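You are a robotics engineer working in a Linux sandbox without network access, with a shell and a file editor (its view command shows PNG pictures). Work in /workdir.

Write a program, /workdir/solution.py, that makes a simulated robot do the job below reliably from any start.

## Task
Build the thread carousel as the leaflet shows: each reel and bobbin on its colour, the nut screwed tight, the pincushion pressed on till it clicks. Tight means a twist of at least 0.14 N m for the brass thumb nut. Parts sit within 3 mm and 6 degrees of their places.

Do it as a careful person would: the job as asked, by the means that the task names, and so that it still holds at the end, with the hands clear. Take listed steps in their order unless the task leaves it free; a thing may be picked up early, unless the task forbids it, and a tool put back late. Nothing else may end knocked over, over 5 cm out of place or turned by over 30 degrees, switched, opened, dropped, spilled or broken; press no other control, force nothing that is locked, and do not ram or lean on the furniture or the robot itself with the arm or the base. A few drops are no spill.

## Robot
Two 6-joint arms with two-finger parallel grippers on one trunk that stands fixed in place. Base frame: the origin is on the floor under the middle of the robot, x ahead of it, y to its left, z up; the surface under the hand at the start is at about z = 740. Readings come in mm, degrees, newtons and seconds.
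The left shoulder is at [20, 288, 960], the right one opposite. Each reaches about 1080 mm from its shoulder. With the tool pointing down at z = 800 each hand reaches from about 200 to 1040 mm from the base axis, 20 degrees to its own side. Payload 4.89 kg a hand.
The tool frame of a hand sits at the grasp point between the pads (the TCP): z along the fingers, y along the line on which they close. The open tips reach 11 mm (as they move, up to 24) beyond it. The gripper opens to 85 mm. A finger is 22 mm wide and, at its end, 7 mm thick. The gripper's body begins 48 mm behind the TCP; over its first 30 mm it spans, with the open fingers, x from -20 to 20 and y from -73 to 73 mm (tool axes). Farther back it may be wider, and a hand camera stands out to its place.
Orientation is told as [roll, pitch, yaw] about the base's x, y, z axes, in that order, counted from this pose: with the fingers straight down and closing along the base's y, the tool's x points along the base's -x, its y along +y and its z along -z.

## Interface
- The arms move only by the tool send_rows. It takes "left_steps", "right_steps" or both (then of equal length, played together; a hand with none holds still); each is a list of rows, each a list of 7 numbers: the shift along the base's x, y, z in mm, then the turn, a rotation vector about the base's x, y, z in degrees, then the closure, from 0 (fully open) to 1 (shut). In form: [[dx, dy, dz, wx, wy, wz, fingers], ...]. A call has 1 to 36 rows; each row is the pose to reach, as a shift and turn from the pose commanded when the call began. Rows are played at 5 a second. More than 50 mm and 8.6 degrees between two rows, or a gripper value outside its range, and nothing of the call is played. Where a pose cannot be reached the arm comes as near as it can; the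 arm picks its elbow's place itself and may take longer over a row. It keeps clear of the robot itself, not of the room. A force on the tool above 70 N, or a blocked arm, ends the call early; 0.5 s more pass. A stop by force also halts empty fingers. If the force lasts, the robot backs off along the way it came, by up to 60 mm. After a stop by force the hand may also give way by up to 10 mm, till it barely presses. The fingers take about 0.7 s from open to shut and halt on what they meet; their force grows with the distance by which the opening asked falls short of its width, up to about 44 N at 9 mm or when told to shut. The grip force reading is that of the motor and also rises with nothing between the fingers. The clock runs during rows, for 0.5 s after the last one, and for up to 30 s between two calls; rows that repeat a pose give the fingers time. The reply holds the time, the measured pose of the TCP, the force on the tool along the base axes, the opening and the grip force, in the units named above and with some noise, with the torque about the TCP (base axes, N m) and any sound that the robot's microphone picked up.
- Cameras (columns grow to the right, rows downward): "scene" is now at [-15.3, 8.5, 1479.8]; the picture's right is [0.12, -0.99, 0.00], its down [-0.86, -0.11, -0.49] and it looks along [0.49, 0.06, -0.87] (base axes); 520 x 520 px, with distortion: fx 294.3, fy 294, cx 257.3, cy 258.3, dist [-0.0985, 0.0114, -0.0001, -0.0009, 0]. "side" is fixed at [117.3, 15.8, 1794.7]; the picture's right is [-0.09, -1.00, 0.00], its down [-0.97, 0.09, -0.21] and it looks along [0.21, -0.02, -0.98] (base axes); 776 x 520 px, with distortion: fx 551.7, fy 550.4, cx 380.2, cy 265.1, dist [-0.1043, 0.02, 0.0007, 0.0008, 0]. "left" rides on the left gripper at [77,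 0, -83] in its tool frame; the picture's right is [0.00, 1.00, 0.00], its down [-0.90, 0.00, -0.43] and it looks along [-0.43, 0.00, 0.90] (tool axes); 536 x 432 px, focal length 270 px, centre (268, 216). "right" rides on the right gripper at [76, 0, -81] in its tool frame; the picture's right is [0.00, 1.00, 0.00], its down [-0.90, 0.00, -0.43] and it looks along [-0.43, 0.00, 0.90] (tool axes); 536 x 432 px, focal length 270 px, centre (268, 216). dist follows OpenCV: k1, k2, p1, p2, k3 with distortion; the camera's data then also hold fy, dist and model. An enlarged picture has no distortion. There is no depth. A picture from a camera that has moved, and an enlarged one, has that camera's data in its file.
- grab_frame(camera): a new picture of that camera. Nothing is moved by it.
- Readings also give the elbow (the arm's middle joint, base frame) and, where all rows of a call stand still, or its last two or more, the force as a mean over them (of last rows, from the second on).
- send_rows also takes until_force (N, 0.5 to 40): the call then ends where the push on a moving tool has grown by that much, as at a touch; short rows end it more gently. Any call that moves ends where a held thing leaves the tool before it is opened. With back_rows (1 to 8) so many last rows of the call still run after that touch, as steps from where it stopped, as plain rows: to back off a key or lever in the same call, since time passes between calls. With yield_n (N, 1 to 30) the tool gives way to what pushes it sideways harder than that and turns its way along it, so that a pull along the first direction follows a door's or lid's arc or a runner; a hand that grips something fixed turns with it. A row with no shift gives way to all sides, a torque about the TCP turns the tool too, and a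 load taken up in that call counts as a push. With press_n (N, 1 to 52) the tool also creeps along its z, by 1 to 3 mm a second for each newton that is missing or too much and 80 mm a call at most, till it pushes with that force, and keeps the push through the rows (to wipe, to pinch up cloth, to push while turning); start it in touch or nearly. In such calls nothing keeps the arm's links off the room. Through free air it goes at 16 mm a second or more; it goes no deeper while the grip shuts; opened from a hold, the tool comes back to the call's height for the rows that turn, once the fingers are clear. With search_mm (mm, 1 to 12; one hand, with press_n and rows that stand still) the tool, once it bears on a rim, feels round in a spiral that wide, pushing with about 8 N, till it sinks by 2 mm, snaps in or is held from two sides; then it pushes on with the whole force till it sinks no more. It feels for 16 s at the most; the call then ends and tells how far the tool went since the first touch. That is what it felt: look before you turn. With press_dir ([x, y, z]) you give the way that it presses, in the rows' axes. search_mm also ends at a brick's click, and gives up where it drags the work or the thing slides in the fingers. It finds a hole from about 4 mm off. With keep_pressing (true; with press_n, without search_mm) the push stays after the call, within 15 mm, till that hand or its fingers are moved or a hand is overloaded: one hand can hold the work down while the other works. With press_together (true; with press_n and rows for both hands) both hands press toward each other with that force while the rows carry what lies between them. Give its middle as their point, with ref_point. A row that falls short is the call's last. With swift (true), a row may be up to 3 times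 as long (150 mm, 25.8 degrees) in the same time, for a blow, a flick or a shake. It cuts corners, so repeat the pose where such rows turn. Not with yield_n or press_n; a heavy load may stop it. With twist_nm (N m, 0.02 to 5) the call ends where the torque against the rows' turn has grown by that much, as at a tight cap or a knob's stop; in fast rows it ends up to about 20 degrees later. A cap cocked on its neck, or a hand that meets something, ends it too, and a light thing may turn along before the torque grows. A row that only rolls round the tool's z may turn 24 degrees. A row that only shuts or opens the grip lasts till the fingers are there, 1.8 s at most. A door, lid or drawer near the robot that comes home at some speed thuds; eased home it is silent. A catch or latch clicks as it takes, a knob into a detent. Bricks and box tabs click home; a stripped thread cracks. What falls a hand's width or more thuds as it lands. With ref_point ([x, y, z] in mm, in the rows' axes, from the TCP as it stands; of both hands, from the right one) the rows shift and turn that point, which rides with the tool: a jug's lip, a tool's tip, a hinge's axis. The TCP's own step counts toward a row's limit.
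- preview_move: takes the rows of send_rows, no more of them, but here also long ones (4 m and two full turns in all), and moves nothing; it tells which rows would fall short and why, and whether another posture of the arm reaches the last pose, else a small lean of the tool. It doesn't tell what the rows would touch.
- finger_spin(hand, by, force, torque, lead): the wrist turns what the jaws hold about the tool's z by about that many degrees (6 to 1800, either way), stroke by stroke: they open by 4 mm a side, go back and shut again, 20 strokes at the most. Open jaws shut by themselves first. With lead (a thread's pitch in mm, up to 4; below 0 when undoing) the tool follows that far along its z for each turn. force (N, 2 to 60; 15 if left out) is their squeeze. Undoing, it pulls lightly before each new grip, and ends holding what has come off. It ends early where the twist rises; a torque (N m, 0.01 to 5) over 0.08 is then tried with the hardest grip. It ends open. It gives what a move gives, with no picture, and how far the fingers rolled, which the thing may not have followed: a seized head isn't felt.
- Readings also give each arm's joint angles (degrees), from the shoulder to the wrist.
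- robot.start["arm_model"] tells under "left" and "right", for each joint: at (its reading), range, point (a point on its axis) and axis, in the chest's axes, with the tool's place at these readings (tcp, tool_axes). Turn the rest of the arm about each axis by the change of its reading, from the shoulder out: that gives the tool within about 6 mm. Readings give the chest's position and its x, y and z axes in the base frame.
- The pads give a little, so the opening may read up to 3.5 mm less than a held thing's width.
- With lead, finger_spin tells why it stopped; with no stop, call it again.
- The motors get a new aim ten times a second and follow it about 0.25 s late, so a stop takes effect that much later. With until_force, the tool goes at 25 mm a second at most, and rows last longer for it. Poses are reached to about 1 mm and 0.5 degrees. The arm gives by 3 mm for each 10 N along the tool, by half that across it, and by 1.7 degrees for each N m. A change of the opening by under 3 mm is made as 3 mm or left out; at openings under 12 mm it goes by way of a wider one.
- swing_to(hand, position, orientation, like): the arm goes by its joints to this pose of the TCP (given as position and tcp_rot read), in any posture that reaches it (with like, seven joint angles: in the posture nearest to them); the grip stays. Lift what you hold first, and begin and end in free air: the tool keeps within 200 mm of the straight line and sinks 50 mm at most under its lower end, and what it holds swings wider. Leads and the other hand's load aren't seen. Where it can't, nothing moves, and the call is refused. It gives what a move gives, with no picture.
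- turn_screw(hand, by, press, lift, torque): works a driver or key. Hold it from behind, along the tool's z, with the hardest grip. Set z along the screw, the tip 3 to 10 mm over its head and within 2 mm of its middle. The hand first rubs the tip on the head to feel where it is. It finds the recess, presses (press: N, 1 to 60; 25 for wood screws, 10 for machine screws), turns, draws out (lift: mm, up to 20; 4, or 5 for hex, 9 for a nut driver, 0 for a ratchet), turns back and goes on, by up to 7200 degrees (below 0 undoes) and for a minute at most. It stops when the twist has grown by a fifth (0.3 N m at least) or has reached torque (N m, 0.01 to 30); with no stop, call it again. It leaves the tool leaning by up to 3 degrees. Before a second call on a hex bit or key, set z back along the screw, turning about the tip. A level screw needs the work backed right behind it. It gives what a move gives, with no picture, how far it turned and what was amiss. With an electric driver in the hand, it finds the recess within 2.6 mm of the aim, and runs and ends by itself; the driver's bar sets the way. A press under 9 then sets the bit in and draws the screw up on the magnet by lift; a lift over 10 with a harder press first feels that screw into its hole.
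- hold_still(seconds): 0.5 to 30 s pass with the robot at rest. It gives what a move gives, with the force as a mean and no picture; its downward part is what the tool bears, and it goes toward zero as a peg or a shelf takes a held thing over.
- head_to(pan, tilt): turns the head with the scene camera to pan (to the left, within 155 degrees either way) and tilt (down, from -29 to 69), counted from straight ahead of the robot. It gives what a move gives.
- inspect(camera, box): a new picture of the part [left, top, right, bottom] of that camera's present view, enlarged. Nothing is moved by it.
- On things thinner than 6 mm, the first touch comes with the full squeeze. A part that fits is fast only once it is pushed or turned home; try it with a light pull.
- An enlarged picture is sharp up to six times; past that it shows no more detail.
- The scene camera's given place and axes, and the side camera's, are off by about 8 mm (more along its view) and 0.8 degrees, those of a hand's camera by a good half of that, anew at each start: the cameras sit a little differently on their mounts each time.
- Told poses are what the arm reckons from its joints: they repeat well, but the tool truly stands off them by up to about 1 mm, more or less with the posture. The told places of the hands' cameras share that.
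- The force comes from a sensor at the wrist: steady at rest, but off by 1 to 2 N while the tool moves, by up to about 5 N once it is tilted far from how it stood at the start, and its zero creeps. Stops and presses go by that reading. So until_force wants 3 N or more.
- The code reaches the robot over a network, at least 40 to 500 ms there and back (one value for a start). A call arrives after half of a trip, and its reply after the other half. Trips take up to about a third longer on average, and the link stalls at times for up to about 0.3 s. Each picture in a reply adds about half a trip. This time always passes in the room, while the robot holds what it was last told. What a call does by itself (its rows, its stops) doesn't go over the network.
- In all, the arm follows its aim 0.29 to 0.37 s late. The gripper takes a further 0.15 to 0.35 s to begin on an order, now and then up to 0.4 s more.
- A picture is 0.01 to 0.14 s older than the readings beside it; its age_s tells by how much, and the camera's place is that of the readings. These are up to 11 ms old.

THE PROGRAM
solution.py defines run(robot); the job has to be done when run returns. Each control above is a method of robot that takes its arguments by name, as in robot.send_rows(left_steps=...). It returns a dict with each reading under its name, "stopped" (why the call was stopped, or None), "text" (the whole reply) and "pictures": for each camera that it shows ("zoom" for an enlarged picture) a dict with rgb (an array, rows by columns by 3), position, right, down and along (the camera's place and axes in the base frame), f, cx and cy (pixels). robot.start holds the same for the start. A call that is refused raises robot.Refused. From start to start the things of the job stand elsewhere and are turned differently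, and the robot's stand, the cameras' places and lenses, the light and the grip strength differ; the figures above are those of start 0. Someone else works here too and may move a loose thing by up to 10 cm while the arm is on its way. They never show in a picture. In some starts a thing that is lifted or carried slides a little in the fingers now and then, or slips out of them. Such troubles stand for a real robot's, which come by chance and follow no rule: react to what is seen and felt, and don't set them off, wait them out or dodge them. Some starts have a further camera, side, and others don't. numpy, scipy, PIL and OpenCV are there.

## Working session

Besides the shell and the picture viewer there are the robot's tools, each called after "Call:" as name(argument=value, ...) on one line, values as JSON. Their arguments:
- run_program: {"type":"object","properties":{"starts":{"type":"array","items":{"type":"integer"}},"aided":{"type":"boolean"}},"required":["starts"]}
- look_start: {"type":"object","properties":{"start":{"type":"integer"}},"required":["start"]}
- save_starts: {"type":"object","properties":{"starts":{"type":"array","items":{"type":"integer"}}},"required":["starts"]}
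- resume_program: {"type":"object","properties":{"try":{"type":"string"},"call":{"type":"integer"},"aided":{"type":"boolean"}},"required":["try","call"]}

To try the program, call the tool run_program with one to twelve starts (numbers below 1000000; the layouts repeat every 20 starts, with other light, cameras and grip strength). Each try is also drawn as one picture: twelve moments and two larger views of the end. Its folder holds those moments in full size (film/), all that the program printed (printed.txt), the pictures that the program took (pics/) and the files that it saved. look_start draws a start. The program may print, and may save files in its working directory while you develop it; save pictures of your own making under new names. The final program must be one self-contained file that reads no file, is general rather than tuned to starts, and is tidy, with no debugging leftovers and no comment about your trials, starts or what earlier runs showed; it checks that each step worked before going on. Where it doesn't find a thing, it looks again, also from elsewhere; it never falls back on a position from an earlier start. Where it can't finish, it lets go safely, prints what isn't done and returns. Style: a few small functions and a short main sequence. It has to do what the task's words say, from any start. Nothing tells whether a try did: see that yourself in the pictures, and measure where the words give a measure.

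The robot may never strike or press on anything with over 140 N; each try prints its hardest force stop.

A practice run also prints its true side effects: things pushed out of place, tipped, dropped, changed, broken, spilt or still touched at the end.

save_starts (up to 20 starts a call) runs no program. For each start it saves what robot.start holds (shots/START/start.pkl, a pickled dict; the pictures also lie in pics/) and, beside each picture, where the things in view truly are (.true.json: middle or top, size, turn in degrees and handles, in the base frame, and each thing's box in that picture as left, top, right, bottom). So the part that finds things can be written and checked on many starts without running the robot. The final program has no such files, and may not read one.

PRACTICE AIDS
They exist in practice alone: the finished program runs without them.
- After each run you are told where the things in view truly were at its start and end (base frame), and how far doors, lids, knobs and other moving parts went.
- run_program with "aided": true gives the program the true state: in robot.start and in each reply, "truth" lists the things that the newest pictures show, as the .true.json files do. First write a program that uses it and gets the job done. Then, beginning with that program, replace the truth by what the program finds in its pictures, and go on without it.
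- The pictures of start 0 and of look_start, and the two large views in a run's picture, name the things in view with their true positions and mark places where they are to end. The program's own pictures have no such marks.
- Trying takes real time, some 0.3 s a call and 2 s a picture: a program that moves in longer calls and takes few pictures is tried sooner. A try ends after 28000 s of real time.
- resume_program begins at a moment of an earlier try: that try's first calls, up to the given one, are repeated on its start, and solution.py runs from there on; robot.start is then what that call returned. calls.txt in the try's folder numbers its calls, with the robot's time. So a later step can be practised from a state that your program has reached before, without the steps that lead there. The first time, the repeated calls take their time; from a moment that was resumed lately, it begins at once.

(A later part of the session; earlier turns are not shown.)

Call:
run_program(starts=[52,53,54,55,56,57,58,59,60,61,62,63])

```text
start 52: the program ran to its end; ended at 1365 s after 637 calls; force stops 0; side effects: none; picture: runs/026_start52/film.png
truly, at the start (base frame, mm): carousel foot middle [449.0, 121.0, 826.0], turned -101.0 degrees; white bearing ring middle [327.0, 297.0, 750.0], turned -90.0 degrees; large turntable middle [501.0, 427.0, 763.0], turned -90.0 degrees; long brown spacer middle [632.0, 305.0, 760.0], turned 104.0 degrees; white bearing ring middle [469.0, 290.0, 750.0], turned 173.0 degrees; small turntable middle [337.0, 445.0, 758.0], turned 147.0 degrees; black collar middle [578.0, 324.0, 751.0], turned 0.0 degrees; red cotton reel middle [556.0, -64.0, 764.0], turned -43.0 degrees; red plastic bobbin middle [319.0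, -271.0, 746.0], turned -31.0 degrees; orange cotton reel middle [461.0, -90.0, 764.0], turned 34.0 degrees; orange plastic bobbin middle [358.0, -148.0, 751.0], turned -27.0 degrees; yellow cotton reel middle [519.0, -210.0, 764.0], turned -95.0 degrees; yellow plastic bobbin middle [301.0, -20.0, 751.0], turned -89.0 degrees; green cotton reel middle [408.0, -156.0, 764.0], turned 34.0 degrees; green plastic bobbin middle [385.0, -54.0, 751.0], turned 60.0 degrees; blue cotton reel middle [618.0, -161.0, 759.0], turned -50.0 degrees
truly, at the end (base frame, mm): carousel foot middle [450.0, 122.0, 826.0], turned -103.0 degrees; white bearing ring middle [450.0, 122.0, 763.0], turned -91.0 degrees; large turntable middle [450.0, 122.0, 786.0], turned -91.0 degrees; long brown spacer middle [451.0, 122.0, 816.0], turned 104.0 degrees; white bearing ring middle [450.0, 122.0, 841.0], turned 171.0 degrees; small turntable middle [450.0, 123.0, 859.0], turned 147.0 degrees; black collar middle [450.0, 122.0, 878.0], turned -1.0 degrees; red cotton reel middle [398.0, 122.0, 795.0], turned 15.0 degrees; red plastic bobbin middle [471.0, 156.0, 860.0], turned -32.0 degrees; orange cotton reel middle [423.0, 77.0, 795.0], turned 13.0 degrees; orange plastic bobbin middle [432.0, 158.0, 860.0], turned 32.0 degrees; yellow cotton reel middle [475.0, 76.0, 795.0], turned -16.0 degrees; yellow plastic bobbin middle [410.0, 125.0, 860.0], turned -100.0 degrees; green cotton reel middle [502.0, 121.0, 795.0], turned 93.0 degrees; green plastic bobbin middle [429.0, 91.0, 860.0], turned 19.0 degrees; blue cotton reel middle [477.0, 167.0, 795.0], turned 9.0 degrees
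the red reel: it is no longer where it was
The carousel is built.

start 53: the program ran to its end; ended at 1371 s after 645 calls; force stops 0; side effects: none; picture: runs/026_start53/film.png
truly, at the start (base frame, mm): carousel foot middle [566.0, 126.0, 826.0], turned -76.0 degrees; white bearing ring middle [432.0, 324.0, 750.0], turned 66.0 degrees; large turntable middle [601.0, 427.0, 763.0], turned -90.0 degrees; long brown spacer middle [674.0, 287.0, 765.0], turned -146.0 degrees; white bearing ring middle [499.0, 297.0, 750.0], turned -90.0 degrees; small turntable middle [440.0, 461.0, 758.0], turned 175.0 degrees; black collar middle [595.0, 326.0, 751.0], turned -36.0 degrees; red cotton reel middle [636.0, -37.0, 764.0], turned -90.0 degrees; red plastic bobbin middle [409.0, -293.0, 746.0], turned 89.0 degrees; orange cotton reel middle [551.0, -20.0, 764.0], turned 80.0 degrees; orange plastic bobbin middle [492.0, -56.0, 751.0], turned -179.0 degrees; yellow cotton reel middle [631.0, -191.0, 764.0], turned 153.0 degrees; yellow plastic bobbin middle [450.0, -150.0, 751.0], turned -94.0 degrees; green cotton reel middle [414.0, -34.0, 764.0], turned -158.0 degrees; green plastic bobbin middle [486.0, -232.0, 751.0], turned -33.0 degrees; blue cotton reel middle [728.0, -182.0, 759.0], turned -17.0 degrees
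truly, at the end (base frame, mm): carousel foot middle [566.0, 126.0, 826.0], turned -77.0 degrees; white bearing ring middle [566.0, 126.0, 763.0], turned 66.0 degrees; large turntable middle [565.0, 126.0, 786.0], turned -119.0 degrees; long brown spacer middle [566.0, 126.0, 816.0], turned -150.0 degrees; white bearing ring middle [566.0, 126.0, 841.0], turned -90.0 degrees; small turntable middle [566.0, 126.0, 859.0], turned 174.0 degrees; black collar middle [565.0, 126.0, 878.0], turned -36.0 degrees; red cotton reel middle [521.0, 152.0, 795.0], turned -79.0 degrees; red plastic bobbin middle [570.0, 166.0, 860.0], turned 139.0 degrees; orange cotton reel middle [521.0, 100.0, 795.0], turned 141.0 degrees; orange plastic bobbin middle [535.0, 149.0, 860.0], turned 132.0 degrees; yellow cotton reel middle [567.0, 74.0, 795.0], turned 172.0 degrees; yellow plastic bobbin middle [531.0, 110.0, 860.0], turned -63.0 degrees; green cotton reel middle [612.0, 100.0, 795.0], turned -98.0 degrees; green plastic bobbin middle [562.0, 88.0, 860.0], turned -32.0 degrees; blue cotton reel middle [611.0, 153.0, 795.0], turned 43.0 degrees
the yellow reel: it is no longer where it was
The carousel is built.

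start 54: the program ran to its end; ended at 1372 s after 642 calls; force stops 0; side effects: none; picture: runs/026_start54/film.png
truly, at the start (base frame, mm): carousel foot middle [564.0, 137.0, 826.0], turned -106.0 degrees; white bearing ring middle [427.0, 297.0, 750.0], turned -90.0 degrees; large turntable middle [601.0, 427.0, 763.0], turned -90.0 degrees; long brown spacer middle [722.0, 361.0, 760.0], turned -134.0 degrees; white bearing ring middle [659.0, 312.0, 750.0], turned -105.0 degrees; small turntable middle [450.0, 391.0, 758.0], turned -1.0 degrees; black collar middle [564.0, 267.0, 751.0], turned 145.0 degrees; red cotton reel middle [717.0, -101.0, 759.0], turned 163.0 degrees; red plastic bobbin middle [535.0, -292.0, 746.0], turned 17.0 degrees; orange cotton reel middle [455.0, -80.0, 764.0], turned -30.0 degrees; orange plastic bobbin middle [657.0, -232.0, 751.0], turned 47.0 degrees; yellow cotton reel middle [636.0, -169.0, 764.0], turned -90.0 degrees; yellow plastic bobbin middle [417.0, -31.0, 751.0], turned 139.0 degrees; green cotton reel middle [544.0, -60.0, 764.0], turned -135.0 degrees; green plastic bobbin middle [460.0, -32.0, 751.0], turned -163.0 degrees; blue cotton reel middle [654.0, -68.0, 764.0], turned 144.0 degrees
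truly, at the end (base frame, mm): carousel foot middle [564.0, 138.0, 826.0], turned -108.0 degrees; white bearing ring middle [564.0, 138.0, 841.0], turned -86.0 degrees; large turntable middle [564.0, 138.0, 786.0], turned -94.0 degrees; long brown spacer middle [564.0, 138.0, 816.0], turned -131.0 degrees; white bearing ring middle [564.0, 138.0, 763.0], turned -105.0 degrees; small turntable middle [565.0, 138.0, 859.0], turned 2.0 degrees; black collar middle [564.0, 138.0, 878.0], turned 144.0 degrees; red cotton reel middle [513.0, 141.0, 795.0], turned -138.0 degrees; red plastic bobbin middle [566.0, 100.0, 860.0], turned 70.0 degrees; orange cotton reel middle [535.0, 94.0, 795.0], turned -52.0 degrees; orange plastic bobbin middle [600.0, 120.0, 860.0], turned 80.0 degrees; yellow cotton reel middle [587.0, 91.0, 795.0], turned -45.0 degrees; yellow plastic bobbin middle [597.0, 158.0, 860.0], turned -158.0 degrees; green cotton reel middle [617.0, 134.0, 795.0], turned -78.0 degrees; green plastic bobbin middle [564.0, 176.0, 860.0], turned -171.0 degrees; blue cotton reel middle [594.0, 181.0, 795.0], turned -158.0 degrees
the green bobbin: it is no longer where it was
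The carousel is built.

start 55: the program ran to its end; ended at 1411 s after 628 calls; force stops 0; side effects: none; picture: runs/026_start55/film.png
truly, at the start (base frame, mm): carousel foot middle [410.0, 98.0, 826.0], turned -98.0 degrees; white bearing ring middle [277.0, 247.0, 750.0], turned -90.0 degrees; large turntable middle [451.0, 377.0, 763.0], turned -90.0 degrees; long brown spacer middle [524.0, 260.0, 765.0], turned 44.0 degrees; white bearing ring middle [402.0, 272.0, 750.0], turned 136.0 degrees; small turntable middle [295.0, 377.0, 758.0], turned -90.0 degrees; black collar middle [495.0, 216.0, 751.0], turned -169.0 degrees; red cotton reel middle [475.0, -156.0, 764.0], turned -64.0 degrees; red plastic bobbin middle [277.0, -104.0, 751.0], turned -24.0 degrees; orange cotton reel middle [341.0, -206.0, 764.0], turned -135.0 degrees; orange plastic bobbin middle [501.0, -266.0, 751.0], turned -63.0 degrees; yellow cotton reel middle [486.0, -219.0, 764.0], turned -90.0 degrees; yellow plastic bobbin middle [391.0, -346.0, 746.0], turned -70.0 degrees; green cotton reel middle [422.0, -153.0, 764.0], turned -90.0 degrees; green plastic bobbin middle [381.0, -136.0, 751.0], turned -117.0 degrees; blue cotton reel middle [560.0, -132.0, 759.0], turned 158.0 degrees
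truly, at the end (base frame, mm): carousel foot middle [410.0, 98.0, 826.0], turned -98.0 degrees; white bearing ring middle [410.0, 97.0, 841.0], turned -87.0 degrees; large turntable middle [410.0, 97.0, 786.0], turned -90.0 degrees; long brown spacer middle [411.0, 98.0, 816.0], turned 42.0 degrees; white bearing ring middle [410.0, 98.0, 763.0], turned 136.0 degrees; small turntable middle [410.0, 97.0, 859.0], turned -91.0 degrees; black collar middle [410.0, 98.0, 878.0], turned -170.0 degrees; red cotton reel middle [359.0, 97.0, 795.0], turned -62.0 degrees; red plastic bobbin middle [372.0, 98.0, 860.0], turned -23.0 degrees; orange cotton reel middle [384.0, 52.0, 795.0], turned -156.0 degrees; orange plastic bobbin middle [390.0, 64.0, 860.0], turned -132.0 degrees; yellow cotton reel middle [436.0, 52.0, 795.0], turned -32.0 degrees; yellow plastic bobbin middle [429.0, 63.0, 860.0], turned -10.0 degrees; green cotton reel middle [463.0, 97.0, 795.0], turned -32.0 degrees; green plastic bobbin middle [450.0, 97.0, 860.0], turned -58.0 degrees; blue cotton reel middle [436.0, 143.0, 795.0], turned -163.0 degrees
the red reel: it is no longer where it was
The carousel is built.

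start 56: the program ran to its end; ended at 1229 s after 628 calls; force stops 0; side effects: none; picture: runs/026_start56/film.png
truly, at the start (base frame, mm): carousel foot middle [444.0, 134.0, 826.0], turned -155.0 degrees; white bearing ring middle [359.0, 276.0, 750.0], turned -172.0 degrees; large turntable middle [501.0, 427.0, 763.0], turned -90.0 degrees; long brown spacer middle [543.0, 297.0, 765.0], turned -90.0 degrees; white bearing ring middle [499.0, 277.0, 750.0], turned -55.0 degrees; small turntable middle [345.0, 427.0, 758.0], turned -90.0 degrees; black collar middle [469.0, 327.0, 751.0], turned -91.0 degrees; red cotton reel middle [536.0, -37.0, 764.0], turned -90.0 degrees; red plastic bobbin middle [307.0, -211.0, 751.0], turned 166.0 degrees; orange cotton reel middle [305.0, -56.0, 764.0], turned -168.0 degrees; orange plastic bobbin middle [440.0, -117.0, 751.0], turned -106.0 degrees; yellow cotton reel middle [544.0, -191.0, 764.0], turned -84.0 degrees; yellow plastic bobbin middle [392.0, -239.0, 751.0], turned 80.0 degrees; green cotton reel middle [307.0, -104.0, 764.0], turned -72.0 degrees; green plastic bobbin middle [300.0, -296.0, 746.0], turned -104.0 degrees; blue cotton reel middle [621.0, -163.0, 759.0], turned 179.0 degrees
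truly, at the end (base frame, mm): carousel foot middle [444.0, 135.0, 826.0], turned -156.0 degrees; white bearing ring middle [444.0, 134.0, 763.0], turned -173.0 degrees; large turntable middle [444.0, 134.0, 786.0], turned -90.0 degrees; long brown spacer middle [444.0, 134.0, 816.0], turned -90.0 degrees; white bearing ring middle [444.0, 135.0, 841.0], turned -55.0 degrees; small turntable middle [444.0, 134.0, 859.0], turned -90.0 degrees; black collar middle [444.0, 135.0, 878.0], turned -92.0 degrees; red cotton reel middle [393.0, 135.0, 795.0], turned -51.0 degrees; red plastic bobbin middle [405.0, 134.0, 860.0], turned 166.0 degrees; orange cotton reel middle [418.0, 90.0, 795.0], turned -118.0 degrees; orange plastic bobbin middle [425.0, 101.0, 860.0], turned -36.0 degrees; yellow cotton reel middle [469.0, 89.0, 795.0], turned -15.0 degrees; yellow plastic bobbin middle [463.0, 101.0, 860.0], turned 130.0 degrees; green cotton reel middle [496.0, 134.0, 795.0], turned 46.0 degrees; green plastic bobbin middle [484.0, 135.0, 860.0], turned -155.0 degrees; blue cotton reel middle [471.0, 179.0, 795.0], turned -123.0 degrees
The carousel is built.

start 57: the program ran to its end; ended at 1379 s after 676 calls; force stops 0; side effects: none; picture: runs/026_start57/film.png
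truly, at the start (base frame, mm): carousel foot middle [449.0, 9.0, 826.0], turned -87.0 degrees; white bearing ring middle [330.0, 220.0, 750.0], turned 47.0 degrees; large turntable middle [501.0, 327.0, 763.0], turned -90.0 degrees; long brown spacer middle [533.0, 224.0, 765.0], turned 59.0 degrees; white bearing ring middle [630.0, 173.0, 745.0], turned 78.0 degrees; small turntable middle [350.0, 338.0, 758.0], turned 95.0 degrees; black collar middle [489.0, 224.0, 751.0], turned 39.0 degrees; red cotton reel middle [618.0, -136.0, 759.0], turned -11.0 degrees; red plastic bobbin middle [378.0, -283.0, 751.0], turned -25.0 degrees; orange cotton reel middle [472.0, -137.0, 764.0], turned -90.0 degrees; orange plastic bobbin middle [315.0, -343.0, 751.0], turned -80.0 degrees; yellow cotton reel middle [517.0, -324.0, 764.0], turned 90.0 degrees; yellow plastic bobbin middle [454.0, -392.0, 746.0], turned -18.0 degrees; green cotton reel middle [469.0, -214.0, 764.0], turned 15.0 degrees; green plastic bobbin middle [426.0, -217.0, 751.0], turned 7.0 degrees; blue cotton reel middle [620.0, -274.0, 759.0], turned -67.0 degrees
truly, at the end (base frame, mm): carousel foot middle [406.0, 66.0, 826.0], turned -87.0 degrees; white bearing ring middle [406.0, 66.0, 763.0], turned 47.0 degrees; large turntable middle [406.0, 66.0, 786.0], turned -89.0 degrees; long brown spacer middle [406.0, 66.0, 816.0], turned 57.0 degrees; white bearing ring middle [406.0, 66.0, 841.0], turned 76.0 degrees; small turntable middle [406.0, 66.0, 859.0], turned 94.0 degrees; black collar middle [406.0, 66.0, 878.0], turned 38.0 degrees; red cotton reel middle [355.0, 64.0, 795.0], turned -51.0 degrees; red plastic bobbin middle [446.0, 69.0, 860.0], turned -57.0 degrees; orange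 cotton reel middle [380.0, 20.0, 795.0], turned -120.0 degrees; orange plastic bobbin middle [423.0, 102.0, 860.0], turned -52.0 degrees; yellow cotton reel middle [433.0, 21.0, 795.0], turned 140.0 degrees; yellow plastic bobbin middle [384.0, 99.0, 860.0], turned 31.0 degrees; green cotton reel middle [459.0, 67.0, 795.0], turned 83.0 degrees; green plastic bobbin middle [368.0, 64.0, 860.0], turned -103.0 degrees; blue cotton reel middle [430.0, 112.0, 795.0], turned -8.0 degrees
the pincushion: its hole does not go over the tip
The carousel is built.

start 58: the program ran to its end; ended at 1437 s after 618 calls; force stops 0; side effects: none; picture: runs/026_start58/film.png
truly, at the start (base frame, mm): carousel foot middle [410.0, 30.0, 826.0], turned -120.0 degrees; white bearing ring middle [301.0, 202.0, 750.0], turned -63.0 degrees; large turntable middle [451.0, 327.0, 763.0], turned -90.0 degrees; long brown spacer middle [511.0, 181.0, 765.0], turned -105.0 degrees; white bearing ring middle [349.0, 197.0, 750.0], turned -90.0 degrees; small turntable middle [295.0, 327.0, 758.0], turned -90.0 degrees; black collar middle [563.0, 242.0, 746.0], turned 86.0 degrees; red cotton reel middle [580.0, -210.0, 759.0], turned 3.0 degrees; red plastic bobbin middle [340.0, -201.0, 751.0], turned -152.0 degrees; orange cotton reel middle [408.0, -132.0, 764.0], turned 81.0 degrees; orange plastic bobbin middle [248.0, -195.0, 751.0], turned 85.0 degrees; yellow cotton reel middle [486.0, -269.0, 764.0], turned -90.0 degrees; yellow plastic bobbin middle [378.0, -177.0, 751.0], turned -1.0 degrees; green cotton reel middle [398.0, -388.0, 759.0], turned 102.0 degrees; green plastic bobbin middle [420.0, -189.0, 751.0], turned -80.0 degrees; blue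 cotton reel middle [476.0, -218.0, 764.0], turned 8.0 degrees
truly, at the end (base frame, mm): carousel foot middle [410.0, 30.0, 826.0], turned -122.0 degrees; white bearing ring middle [411.0, 30.0, 763.0], turned -65.0 degrees; large turntable middle [410.0, 30.0, 786.0], turned -91.0 degrees; long brown spacer middle [411.0, 30.0, 816.0], turned -107.0 degrees; white bearing ring middle [410.0, 31.0, 841.0], turned -91.0 degrees; small turntable middle [410.0, 30.0, 859.0], turned -91.0 degrees; black collar middle [411.0, 30.0, 878.0], turned 87.0 degrees; red cotton reel middle [359.0, 31.0, 795.0], turned 63.0 degrees; red plastic bobbin middle [372.0, 31.0, 860.0], turned -153.0 degrees; orange cotton reel middle [384.0, -15.0, 795.0], turned 50.0 degrees; orange plastic bobbin middle [391.0, -3.0, 860.0], turned 24.0 degrees; yellow cotton reel middle [436.0, -15.0, 795.0], turned -42.0 degrees; yellow plastic bobbin middle [430.0, -4.0, 860.0], turned 38.0 degrees; green cotton reel middle [463.0, 30.0, 795.0], turned 160.0 degrees; green plastic bobbin middle [450.0, 30.0, 860.0], turned -22.0 degrees; blue cotton reel middle [438.0, 75.0, 795.0], turned 66.0 degrees
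The carousel is built.

start 59: the program ran to its end; ended at 1262 s after 615 calls; force stops 0; side effects: none; picture: runs/026_start59/film.png
truly, at the start (base frame, mm): carousel foot middle [542.0, 123.0, 826.0], turned -70.0 degrees; white bearing ring middle [394.0, 307.0, 750.0], turned 153.0 degrees; large turntable middle [601.0, 427.0, 763.0], turned -90.0 degrees; long brown spacer middle [729.0, 401.0, 760.0], turned -69.0 degrees; white bearing ring middle [520.0, 275.0, 750.0], turned -111.0 degrees; small turntable middle [445.0, 427.0, 758.0], turned -90.0 degrees; black collar middle [592.0, 325.0, 751.0], turned 121.0 degrees; red cotton reel middle [717.0, -59.0, 759.0], turned 108.0 degrees; red plastic bobbin middle [395.0, -160.0, 751.0], turned 118.0 degrees; orange cotton reel middle [572.0, -37.0, 764.0], turned -90.0 degrees; orange plastic bobbin middle [497.0, -157.0, 751.0], turned -90.0 degrees; yellow cotton reel middle [636.0, -169.0, 764.0], turned -90.0 degrees; yellow plastic bobbin middle [435.0, -37.0, 751.0], turned -90.0 degrees; green cotton reel middle [549.0, -96.0, 764.0], turned 37.0 degrees; green plastic bobbin middle [419.0, -92.0, 751.0], turned -54.0 degrees; blue cotton reel middle [717.0, -117.0, 759.0], turned -84.0 degrees
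truly, at the end (base frame, mm): carousel foot middle [542.0, 125.0, 826.0], turned -71.0 degrees; white bearing ring middle [543.0, 125.0, 841.0], turned 151.0 degrees; large turntable middle [542.0, 125.0, 786.0], turned -90.0 degrees; long brown spacer middle [543.0, 124.0, 816.0], turned -72.0 degrees; white bearing ring middle [543.0, 125.0, 763.0], turned -111.0 degrees; small turntable middle [542.0, 125.0, 859.0], turned -89.0 degrees; black collar middle [542.0, 125.0, 878.0], turned 120.0 degrees; red cotton reel middle [491.0, 124.0, 795.0], turned 87.0 degrees; red plastic bobbin middle [504.0, 124.0, 860.0], turned 119.0 degrees; orange cotton reel middle [516.0, 80.0, 795.0], turned -112.0 degrees; orange plastic bobbin middle [523.0, 91.0, 860.0], turned -20.0 degrees; yellow cotton reel middle [568.0, 79.0, 795.0], turned -91.0 degrees; yellow plastic bobbin middle [562.0, 92.0, 860.0], turned -41.0 degrees; green cotton reel middle [595.0, 124.0, 795.0], turned 106.0 degrees; green plastic bobbin middle [581.0, 125.0, 860.0], turned -24.0 degrees; blue cotton reel middle [568.0, 170.0, 795.0], turned -55.0 degrees
The carousel is built.

start 60: the program ran to its end; ended at 1215 s after 613 calls; force stops 0; side effects: none; picture: runs/026_start60/film.png
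truly, at the start (base frame, mm): carousel foot middle [396.0, 100.0, 826.0], turned -10.0 degrees; white bearing ring middle [264.0, 225.0, 750.0], turned 79.0 degrees; large turntable middle [451.0, 377.0, 763.0], turned -90.0 degrees; long brown spacer middle [432.0, 215.0, 765.0], turned 116.0 degrees; white bearing ring middle [384.0, 232.0, 750.0], turned -40.0 degrees; small turntable middle [295.0, 377.0, 758.0], turned -90.0 degrees; black collar middle [573.0, 280.0, 746.0], turned -118.0 degrees; red cotton reel middle [570.0, -150.0, 759.0], turned 39.0 degrees; red plastic bobbin middle [312.0, -165.0, 751.0], turned -10.0 degrees; orange cotton reel middle [409.0, -99.0, 764.0], turned -2.0 degrees; orange plastic bobbin middle [306.0, -345.0, 746.0], turned 6.0 degrees; yellow cotton reel middle [486.0, -219.0, 764.0], turned -90.0 degrees; yellow plastic bobbin middle [256.0, -80.0, 751.0], turned -11.0 degrees; green cotton reel middle [422.0, -153.0, 764.0], turned -90.0 degrees; green plastic bobbin middle [249.0, -257.0, 751.0], turned 56.0 degrees; blue cotton reel middle [486.0, -153.0, 764.0], turned -90.0 degrees
truly, at the end (base frame, mm): carousel foot middle [395.0, 102.0, 826.0], turned -12.0 degrees; white bearing ring middle [395.0, 102.0, 841.0], turned 77.0 degrees; large turntable middle [395.0, 102.0, 786.0], turned -91.0 degrees; long brown spacer middle [396.0, 102.0, 816.0], turned 108.0 degrees; white bearing ring middle [396.0, 102.0, 763.0], turned -41.0 degrees; small turntable middle [395.0, 102.0, 859.0], turned -92.0 degrees; black collar middle [395.0, 102.0, 878.0], turned -120.0 degrees; red cotton reel middle [344.0, 103.0, 795.0], turned 78.0 degrees; red plastic bobbin middle [357.0, 103.0, 860.0], turned -9.0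 degrees; orange cotton reel middle [368.0, 57.0, 795.0], turned -23.0 degrees; orange plastic bobbin middle [375.0, 68.0, 860.0], turned -55.0 degrees; yellow cotton reel middle [420.0, 57.0, 795.0], turned -41.0 degrees; yellow plastic bobbin middle [414.0, 67.0, 860.0], turned -33.0 degrees; green cotton reel middle [447.0, 101.0, 795.0], turned -32.0 degrees; green plastic bobbin middle [434.0, 101.0, 860.0], turned 24.0 degrees; blue cotton reel middle [422.0, 147.0, 795.0], turned -34.0 degrees
The carousel is built.

start 61: the program ran to its end; ended at 1294 s after 631 calls; force stops 0; side effects: none; picture: runs/026_start61/film.png
truly, at the start (base frame, mm): carousel foot middle [402.0, 58.0, 826.0], turned -93.0 degrees; white bearing ring middle [324.0, 241.0, 750.0], turned -177.0 degrees; large turntable middle [470.0, 381.0, 763.0], turned -90.0 degrees; long brown spacer middle [529.0, 222.0, 765.0], turned 52.0 degrees; white bearing ring middle [365.0, 300.0, 750.0], turned -111.0 degrees; small turntable middle [325.0, 411.0, 758.0], turned -174.0 degrees; black collar middle [439.0, 252.0, 751.0], turned -90.0 degrees; red cotton reel middle [564.0, -104.0, 759.0], turned 114.0 degrees; red plastic bobbin middle [297.0, -224.0, 751.0], turned 174.0 degrees; orange cotton reel middle [422.0, -87.0, 764.0], turned -90.0 degrees; orange plastic bobbin middle [334.0, -134.0, 751.0], turned -75.0 degrees; yellow cotton reel middle [495.0, -212.0, 764.0], turned 50.0 degrees; yellow plastic bobbin middle [292.0, -262.0, 751.0], turned -4.0 degrees; green cotton reel middle [422.0, -153.0, 764.0], turned -90.0 degrees; green plastic bobbin middle [245.0, -75.0, 751.0], turned 61.0 degrees; blue cotton reel middle [486.0, -153.0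, 764.0], turned -90.0 degrees
truly, at the end (base frame, mm): carousel foot middle [402.0, 60.0, 826.0], turned -96.0 degrees; white bearing ring middle [402.0, 60.0, 841.0], turned 177.0 degrees; large turntable middle [402.0, 59.0, 786.0], turned -94.0 degrees; long brown spacer middle [403.0, 60.0, 816.0], turned 47.0 degrees; white bearing ring middle [402.0, 59.0, 763.0], turned -115.0 degrees; small turntable middle [402.0, 60.0, 859.0], turned -178.0 degrees; black collar middle [402.0, 60.0, 878.0], turned -94.0 degrees; red cotton reel middle [351.0, 63.0, 795.0], turned 161.0 degrees; red plastic bobbin middle [401.0, 99.0, 860.0], turned -179.0 degrees; orange cotton reel middle [373.0, 17.0, 795.0], turned -114.0 degrees; orange plastic bobbin middle [368.0, 79.0, 860.0], turned -108.0 degrees; yellow cotton reel middle [425.0, 13.0, 795.0], turned 87.0 degrees; yellow plastic bobbin middle [370.0, 40.0, 860.0], turned 14.0 degrees; green cotton reel middle [454.0, 56.0, 795.0], turned -34.0 degrees; green plastic bobbin middle [404.0, 20.0, 860.0], turned 29.0 degrees; blue cotton reel middle [431.0, 103.0, 795.0], turned -34.0 degrees
the red reel: it is no longer where it was
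The carousel is built.

start 62: the program ran to its end; ended at 1334 s after 675 calls; force stops 0; side effects: none; picture: runs/026_start62/film.png
truly, at the start (base frame, mm): carousel foot middle [407.0, 31.0, 826.0], turned 57.0 degrees; white bearing ring middle [244.0, 215.0, 750.0], turned 14.0 degrees; large turntable middle [451.0, 327.0, 763.0], turned -90.0 degrees; long brown spacer middle [530.0, 219.0, 765.0], turned 5.0 degrees; white bearing ring middle [351.0, 222.0, 750.0], turned -93.0 degrees; small turntable middle [295.0, 327.0, 758.0], turned -90.0 degrees; black collar middle [362.0, 166.0, 751.0], turned -53.0 degrees; red cotton reel middle [561.0, -193.0, 759.0], turned -20.0 degrees; red plastic bobbin middle [267.0, -272.0, 751.0], turned 14.0 degrees; orange cotton reel middle [355.0, -287.0, 764.0], turned 96.0 degrees; orange plastic bobbin middle [309.0, -379.0, 746.0], turned -111.0 degrees; yellow cotton reel middle [479.0, -334.0, 764.0], turned -108.0 degrees; yellow plastic bobbin middle [327.0, -212.0, 751.0], turned 160.0 degrees; green cotton reel middle [445.0, -184.0, 764.0], turned 85.0 degrees; green plastic bobbin middle [376.0, -147.0, 751.0], turned -93.0 degrees; blue cotton reel middle [573.0, -282.0, 759.0], turned 83.0 degrees
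truly, at the end (base frame, mm): carousel foot middle [408.0, 34.0, 826.0], turned 56.0 degrees; white bearing ring middle [408.0, 33.0, 841.0], turned 83.0 degrees; large turntable middle [408.0, 33.0, 786.0], turned -90.0 degrees; long brown spacer middle [408.0, 34.0, 816.0], turned 14.0 degrees; white bearing ring middle [408.0, 33.0, 763.0], turned -93.0 degrees; small turntable middle [408.0, 33.0, 859.0], turned -90.0 degrees; black collar middle [408.0, 33.0, 878.0], turned -54.0 degrees; red cotton reel middle [357.0, 33.0, 795.0], turned 10.0 degrees; red plastic bobbin middle [370.0, 33.0, 860.0], turned 14.0 degrees; orange cotton reel middle [382.0, -12.0, 795.0], turned 157.0 degrees; orange plastic bobbin middle [389.0, 0.0, 860.0], turned -121.0 degrees; yellow cotton reel middle [434.0, -12.0, 795.0], turned -49.0 degrees; yellow plastic bobbin middle [427.0, 0.0, 860.0], turned -140.0 degrees; green cotton reel middle [460.0, 33.0, 795.0], turned -25.0 degrees; green plastic bobbin middle [446.0, 33.0, 860.0], turned -33.0 degrees; blue cotton reel middle [434.0, 79.0, 795.0], turned 131.0 degrees
the spacer: it is no longer where it was
the ring: it does not show in its place
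The carousel is built.

start 63: the program ran to its end; ended at 1329 s after 615 calls; force stops 0; side effects: none; picture: runs/026_start63/film.png
truly, at the start (base frame, mm): carousel foot middle [457.0, 138.0, 826.0], turned -25.0 degrees; white bearing ring middle [362.0, 277.0, 750.0], turned -38.0 degrees; large turntable middle [501.0, 427.0, 763.0], turned -90.0 degrees; long brown spacer middle [543.0, 297.0, 765.0], turned -90.0 degrees; white bearing ring middle [612.0, 261.0, 745.0], turned 105.0 degrees; small turntable middle [347.0, 447.0, 758.0], turned 167.0 degrees; black collar middle [499.0, 300.0, 751.0], turned -34.0 degrees; red cotton reel middle [540.0, -55.0, 764.0], turned -54.0 degrees; red plastic bobbin middle [312.0, -294.0, 746.0], turned 126.0 degrees; orange cotton reel middle [468.0, -73.0, 764.0], turned -94.0 degrees; orange plastic bobbin middle [301.0, -107.0, 751.0], turned 39.0 degrees; yellow cotton reel middle [536.0, -169.0, 764.0], turned -90.0 degrees; yellow plastic bobbin middle [300.0, -197.0, 751.0], turned 118.0 degrees; green cotton reel middle [413.0, -177.0, 764.0], turned -103.0 degrees; green plastic bobbin middle [423.0, -81.0, 751.0], turned 97.0 degrees; blue cotton reel middle [551.0, -115.0, 764.0], turned 104.0 degrees
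truly, at the end (base frame, mm): carousel foot middle [457.0, 138.0, 826.0], turned -26.0 degrees; white bearing ring middle [458.0, 138.0, 763.0], turned -39.0 degrees; large turntable middle [457.0, 138.0, 786.0], turned -91.0 degrees; long brown spacer middle [457.0, 138.0, 816.0], turned -91.0 degrees; white bearing ring middle [458.0, 138.0, 841.0], turned 103.0 degrees; small turntable middle [458.0, 138.0, 859.0], turned 165.0 degrees; black collar middle [457.0, 138.0, 878.0], turned -35.0 degrees; red cotton reel middle [406.0, 138.0, 795.0], turned -74.0 degrees; red plastic bobbin middle [468.0, 176.0, 860.0], turned 154.0 degrees; orange cotton reel middle [431.0, 93.0, 795.0], turned -125.0 degrees; orange plastic bobbin middle [430.0, 166.0, 860.0], turned 27.0 degrees; yellow cotton reel middle [483.0, 93.0, 795.0], turned -41.0 degrees; yellow plastic bobbin middle [421.0, 128.0, 860.0], turned 157.0 degrees; green cotton reel middle [510.0, 137.0, 795.0], turned -35.0 degrees; green plastic bobbin middle [448.0, 101.0, 860.0], turned 136.0 degrees; blue cotton reel middle [483.0, 183.0, 795.0], turned 161.0 degrees
The carousel is built.
```

```bash
cd /workdir; for d in runs/026_start*; do echo "== $d"; grep -E "TROUBLE|LOST|MISSED|STOP$" $d/log.txt | grep -vE "move .* STOP" | cut -c1-160; grep "   twist" $d/log.txt | tail -1 | cut -c1-60; grep "   press" $d/log.txt | tail -1 | cut -c1-160; done
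```

```text
== runs/026_start52
 177.7 TROUBLE the red reel it is no longer where it was
1287.4    twist 3.5 0.21 [450.3 122.  910.4] [-0.7  0.6  3.1
1359.1    press 28 [0.28 0.3  0.67] [-5.   3.2 27.4] heard: snap
== runs/026_start53
 288.6 TROUBLE the yellow reel it is no longer where it was
1076.1 MISSED
1296.0    twist 3.5 0.22 [566.7 125.5 909.6] [-1.1  0.2  5.2
1365.1    press 28 [-0.36 -0.1   0.56] [-5.5  2.3 28.9] heard: snap
== runs/026_start54
 786.5 TROUBLE the green bobbin it is no longer where it was
1078.8 MISSED
1294.7    twist 3.5 0.21 [565.2 137.8 910. ] [-0.2 -0.2  3.2
1366.1    press 28 [-0.11  0.36  0.36] [-4.8  2.2 29.8] heard: snap
== runs/026_start55
 197.2 TROUBLE the red reel it is no longer where it was
1331.8    twist 3.5 0.25 [410.9  97.1 910.2] [0.4 1.5 1.3] 2
1404.9    press 28 [-0.1   0.17  0.87] [-3.5  4.4 25.8] heard: snap
== runs/026_start56
1161.2    twist 3.5 0.23 [445.  134.2 909.8] [-0.6 -0.3  3.2
1223.5    press 28 [0.49 0.05 0.45] [-6.1  2.7 29.9] heard: snap
== runs/026_start57
1238.8 MISSED
1246.1 MISSED
1252.5 MISSED
1259.6 MISSED
1266.3 MISSED
1272.6 MISSED
1279.0 MISSED
1280.2 TROUBLE the pincushion its hole does not go over the tip
1194.8    twist 3.5 0.21 [406.3  66.  909.2] [1.1 0.4 5.2] 2
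1372.8    press 28 [-0.03  0.19  0.08] [-2.9  3.3 26.6] heard: snap
== runs/026_start58
1353.5    twist 3.5 0.21 [411.2  29.6 909.6] [ 0.1 -0.3  2.4
1430.3    press 28 [-0.17 -0.36  0.39] [-3.8  1.  27.8] heard: snap
== runs/026_start59
1185.6    twist 3.5 0.22 [543.7 123.6 909.5] [ 0.4 -0.9  3.7
1255.8    press 28 [-0.12 -0.4   0.36] [-3.5  1.9 28.3] heard: snap
== runs/026_start60
 930.7 MISSED
1144.5    twist 3.5 0.22 [395.5 102.  909.5] [-0.9 -1.1  2.9
1209.7    press 28 [-0.11 -0.39  0.17] [-5.3  3.1 29.1] heard: snap
== runs/026_start61
 172.8 TROUBLE the red reel it is no longer where it was
1219.5    twist 3.5 0.21 [402.9  58.9 909.1] [-0.8 -0.1  5. 
1287.8    press 28 [ 0.18 -0.54  0.48] [-6.   3.7 28.1] heard: snap
== runs/026_start62
 438.7 TROUBLE the spacer it is no longer where it was
 527.5 LOST
 534.0 TROUBLE the ring it does not show in its place
1260.2    twist 3.5 0.22 [408.9  33.1 910.2] [-0.8  0.8  5.1
1328.2    press 28 [ 0.27 -0.65  0.66] [-5.6  4.8 27.6] heard: thudheard: snap
== runs/026_start63
1023.0 MISSED
1249.7    twist 3.5 0.22 [458.2 137.8 909.6] [-0.9 -1.2  3.8
1322.5    press 28 [-0.24  0.22  0.37] [-5.6  2.6 27.7] heard: snap
```

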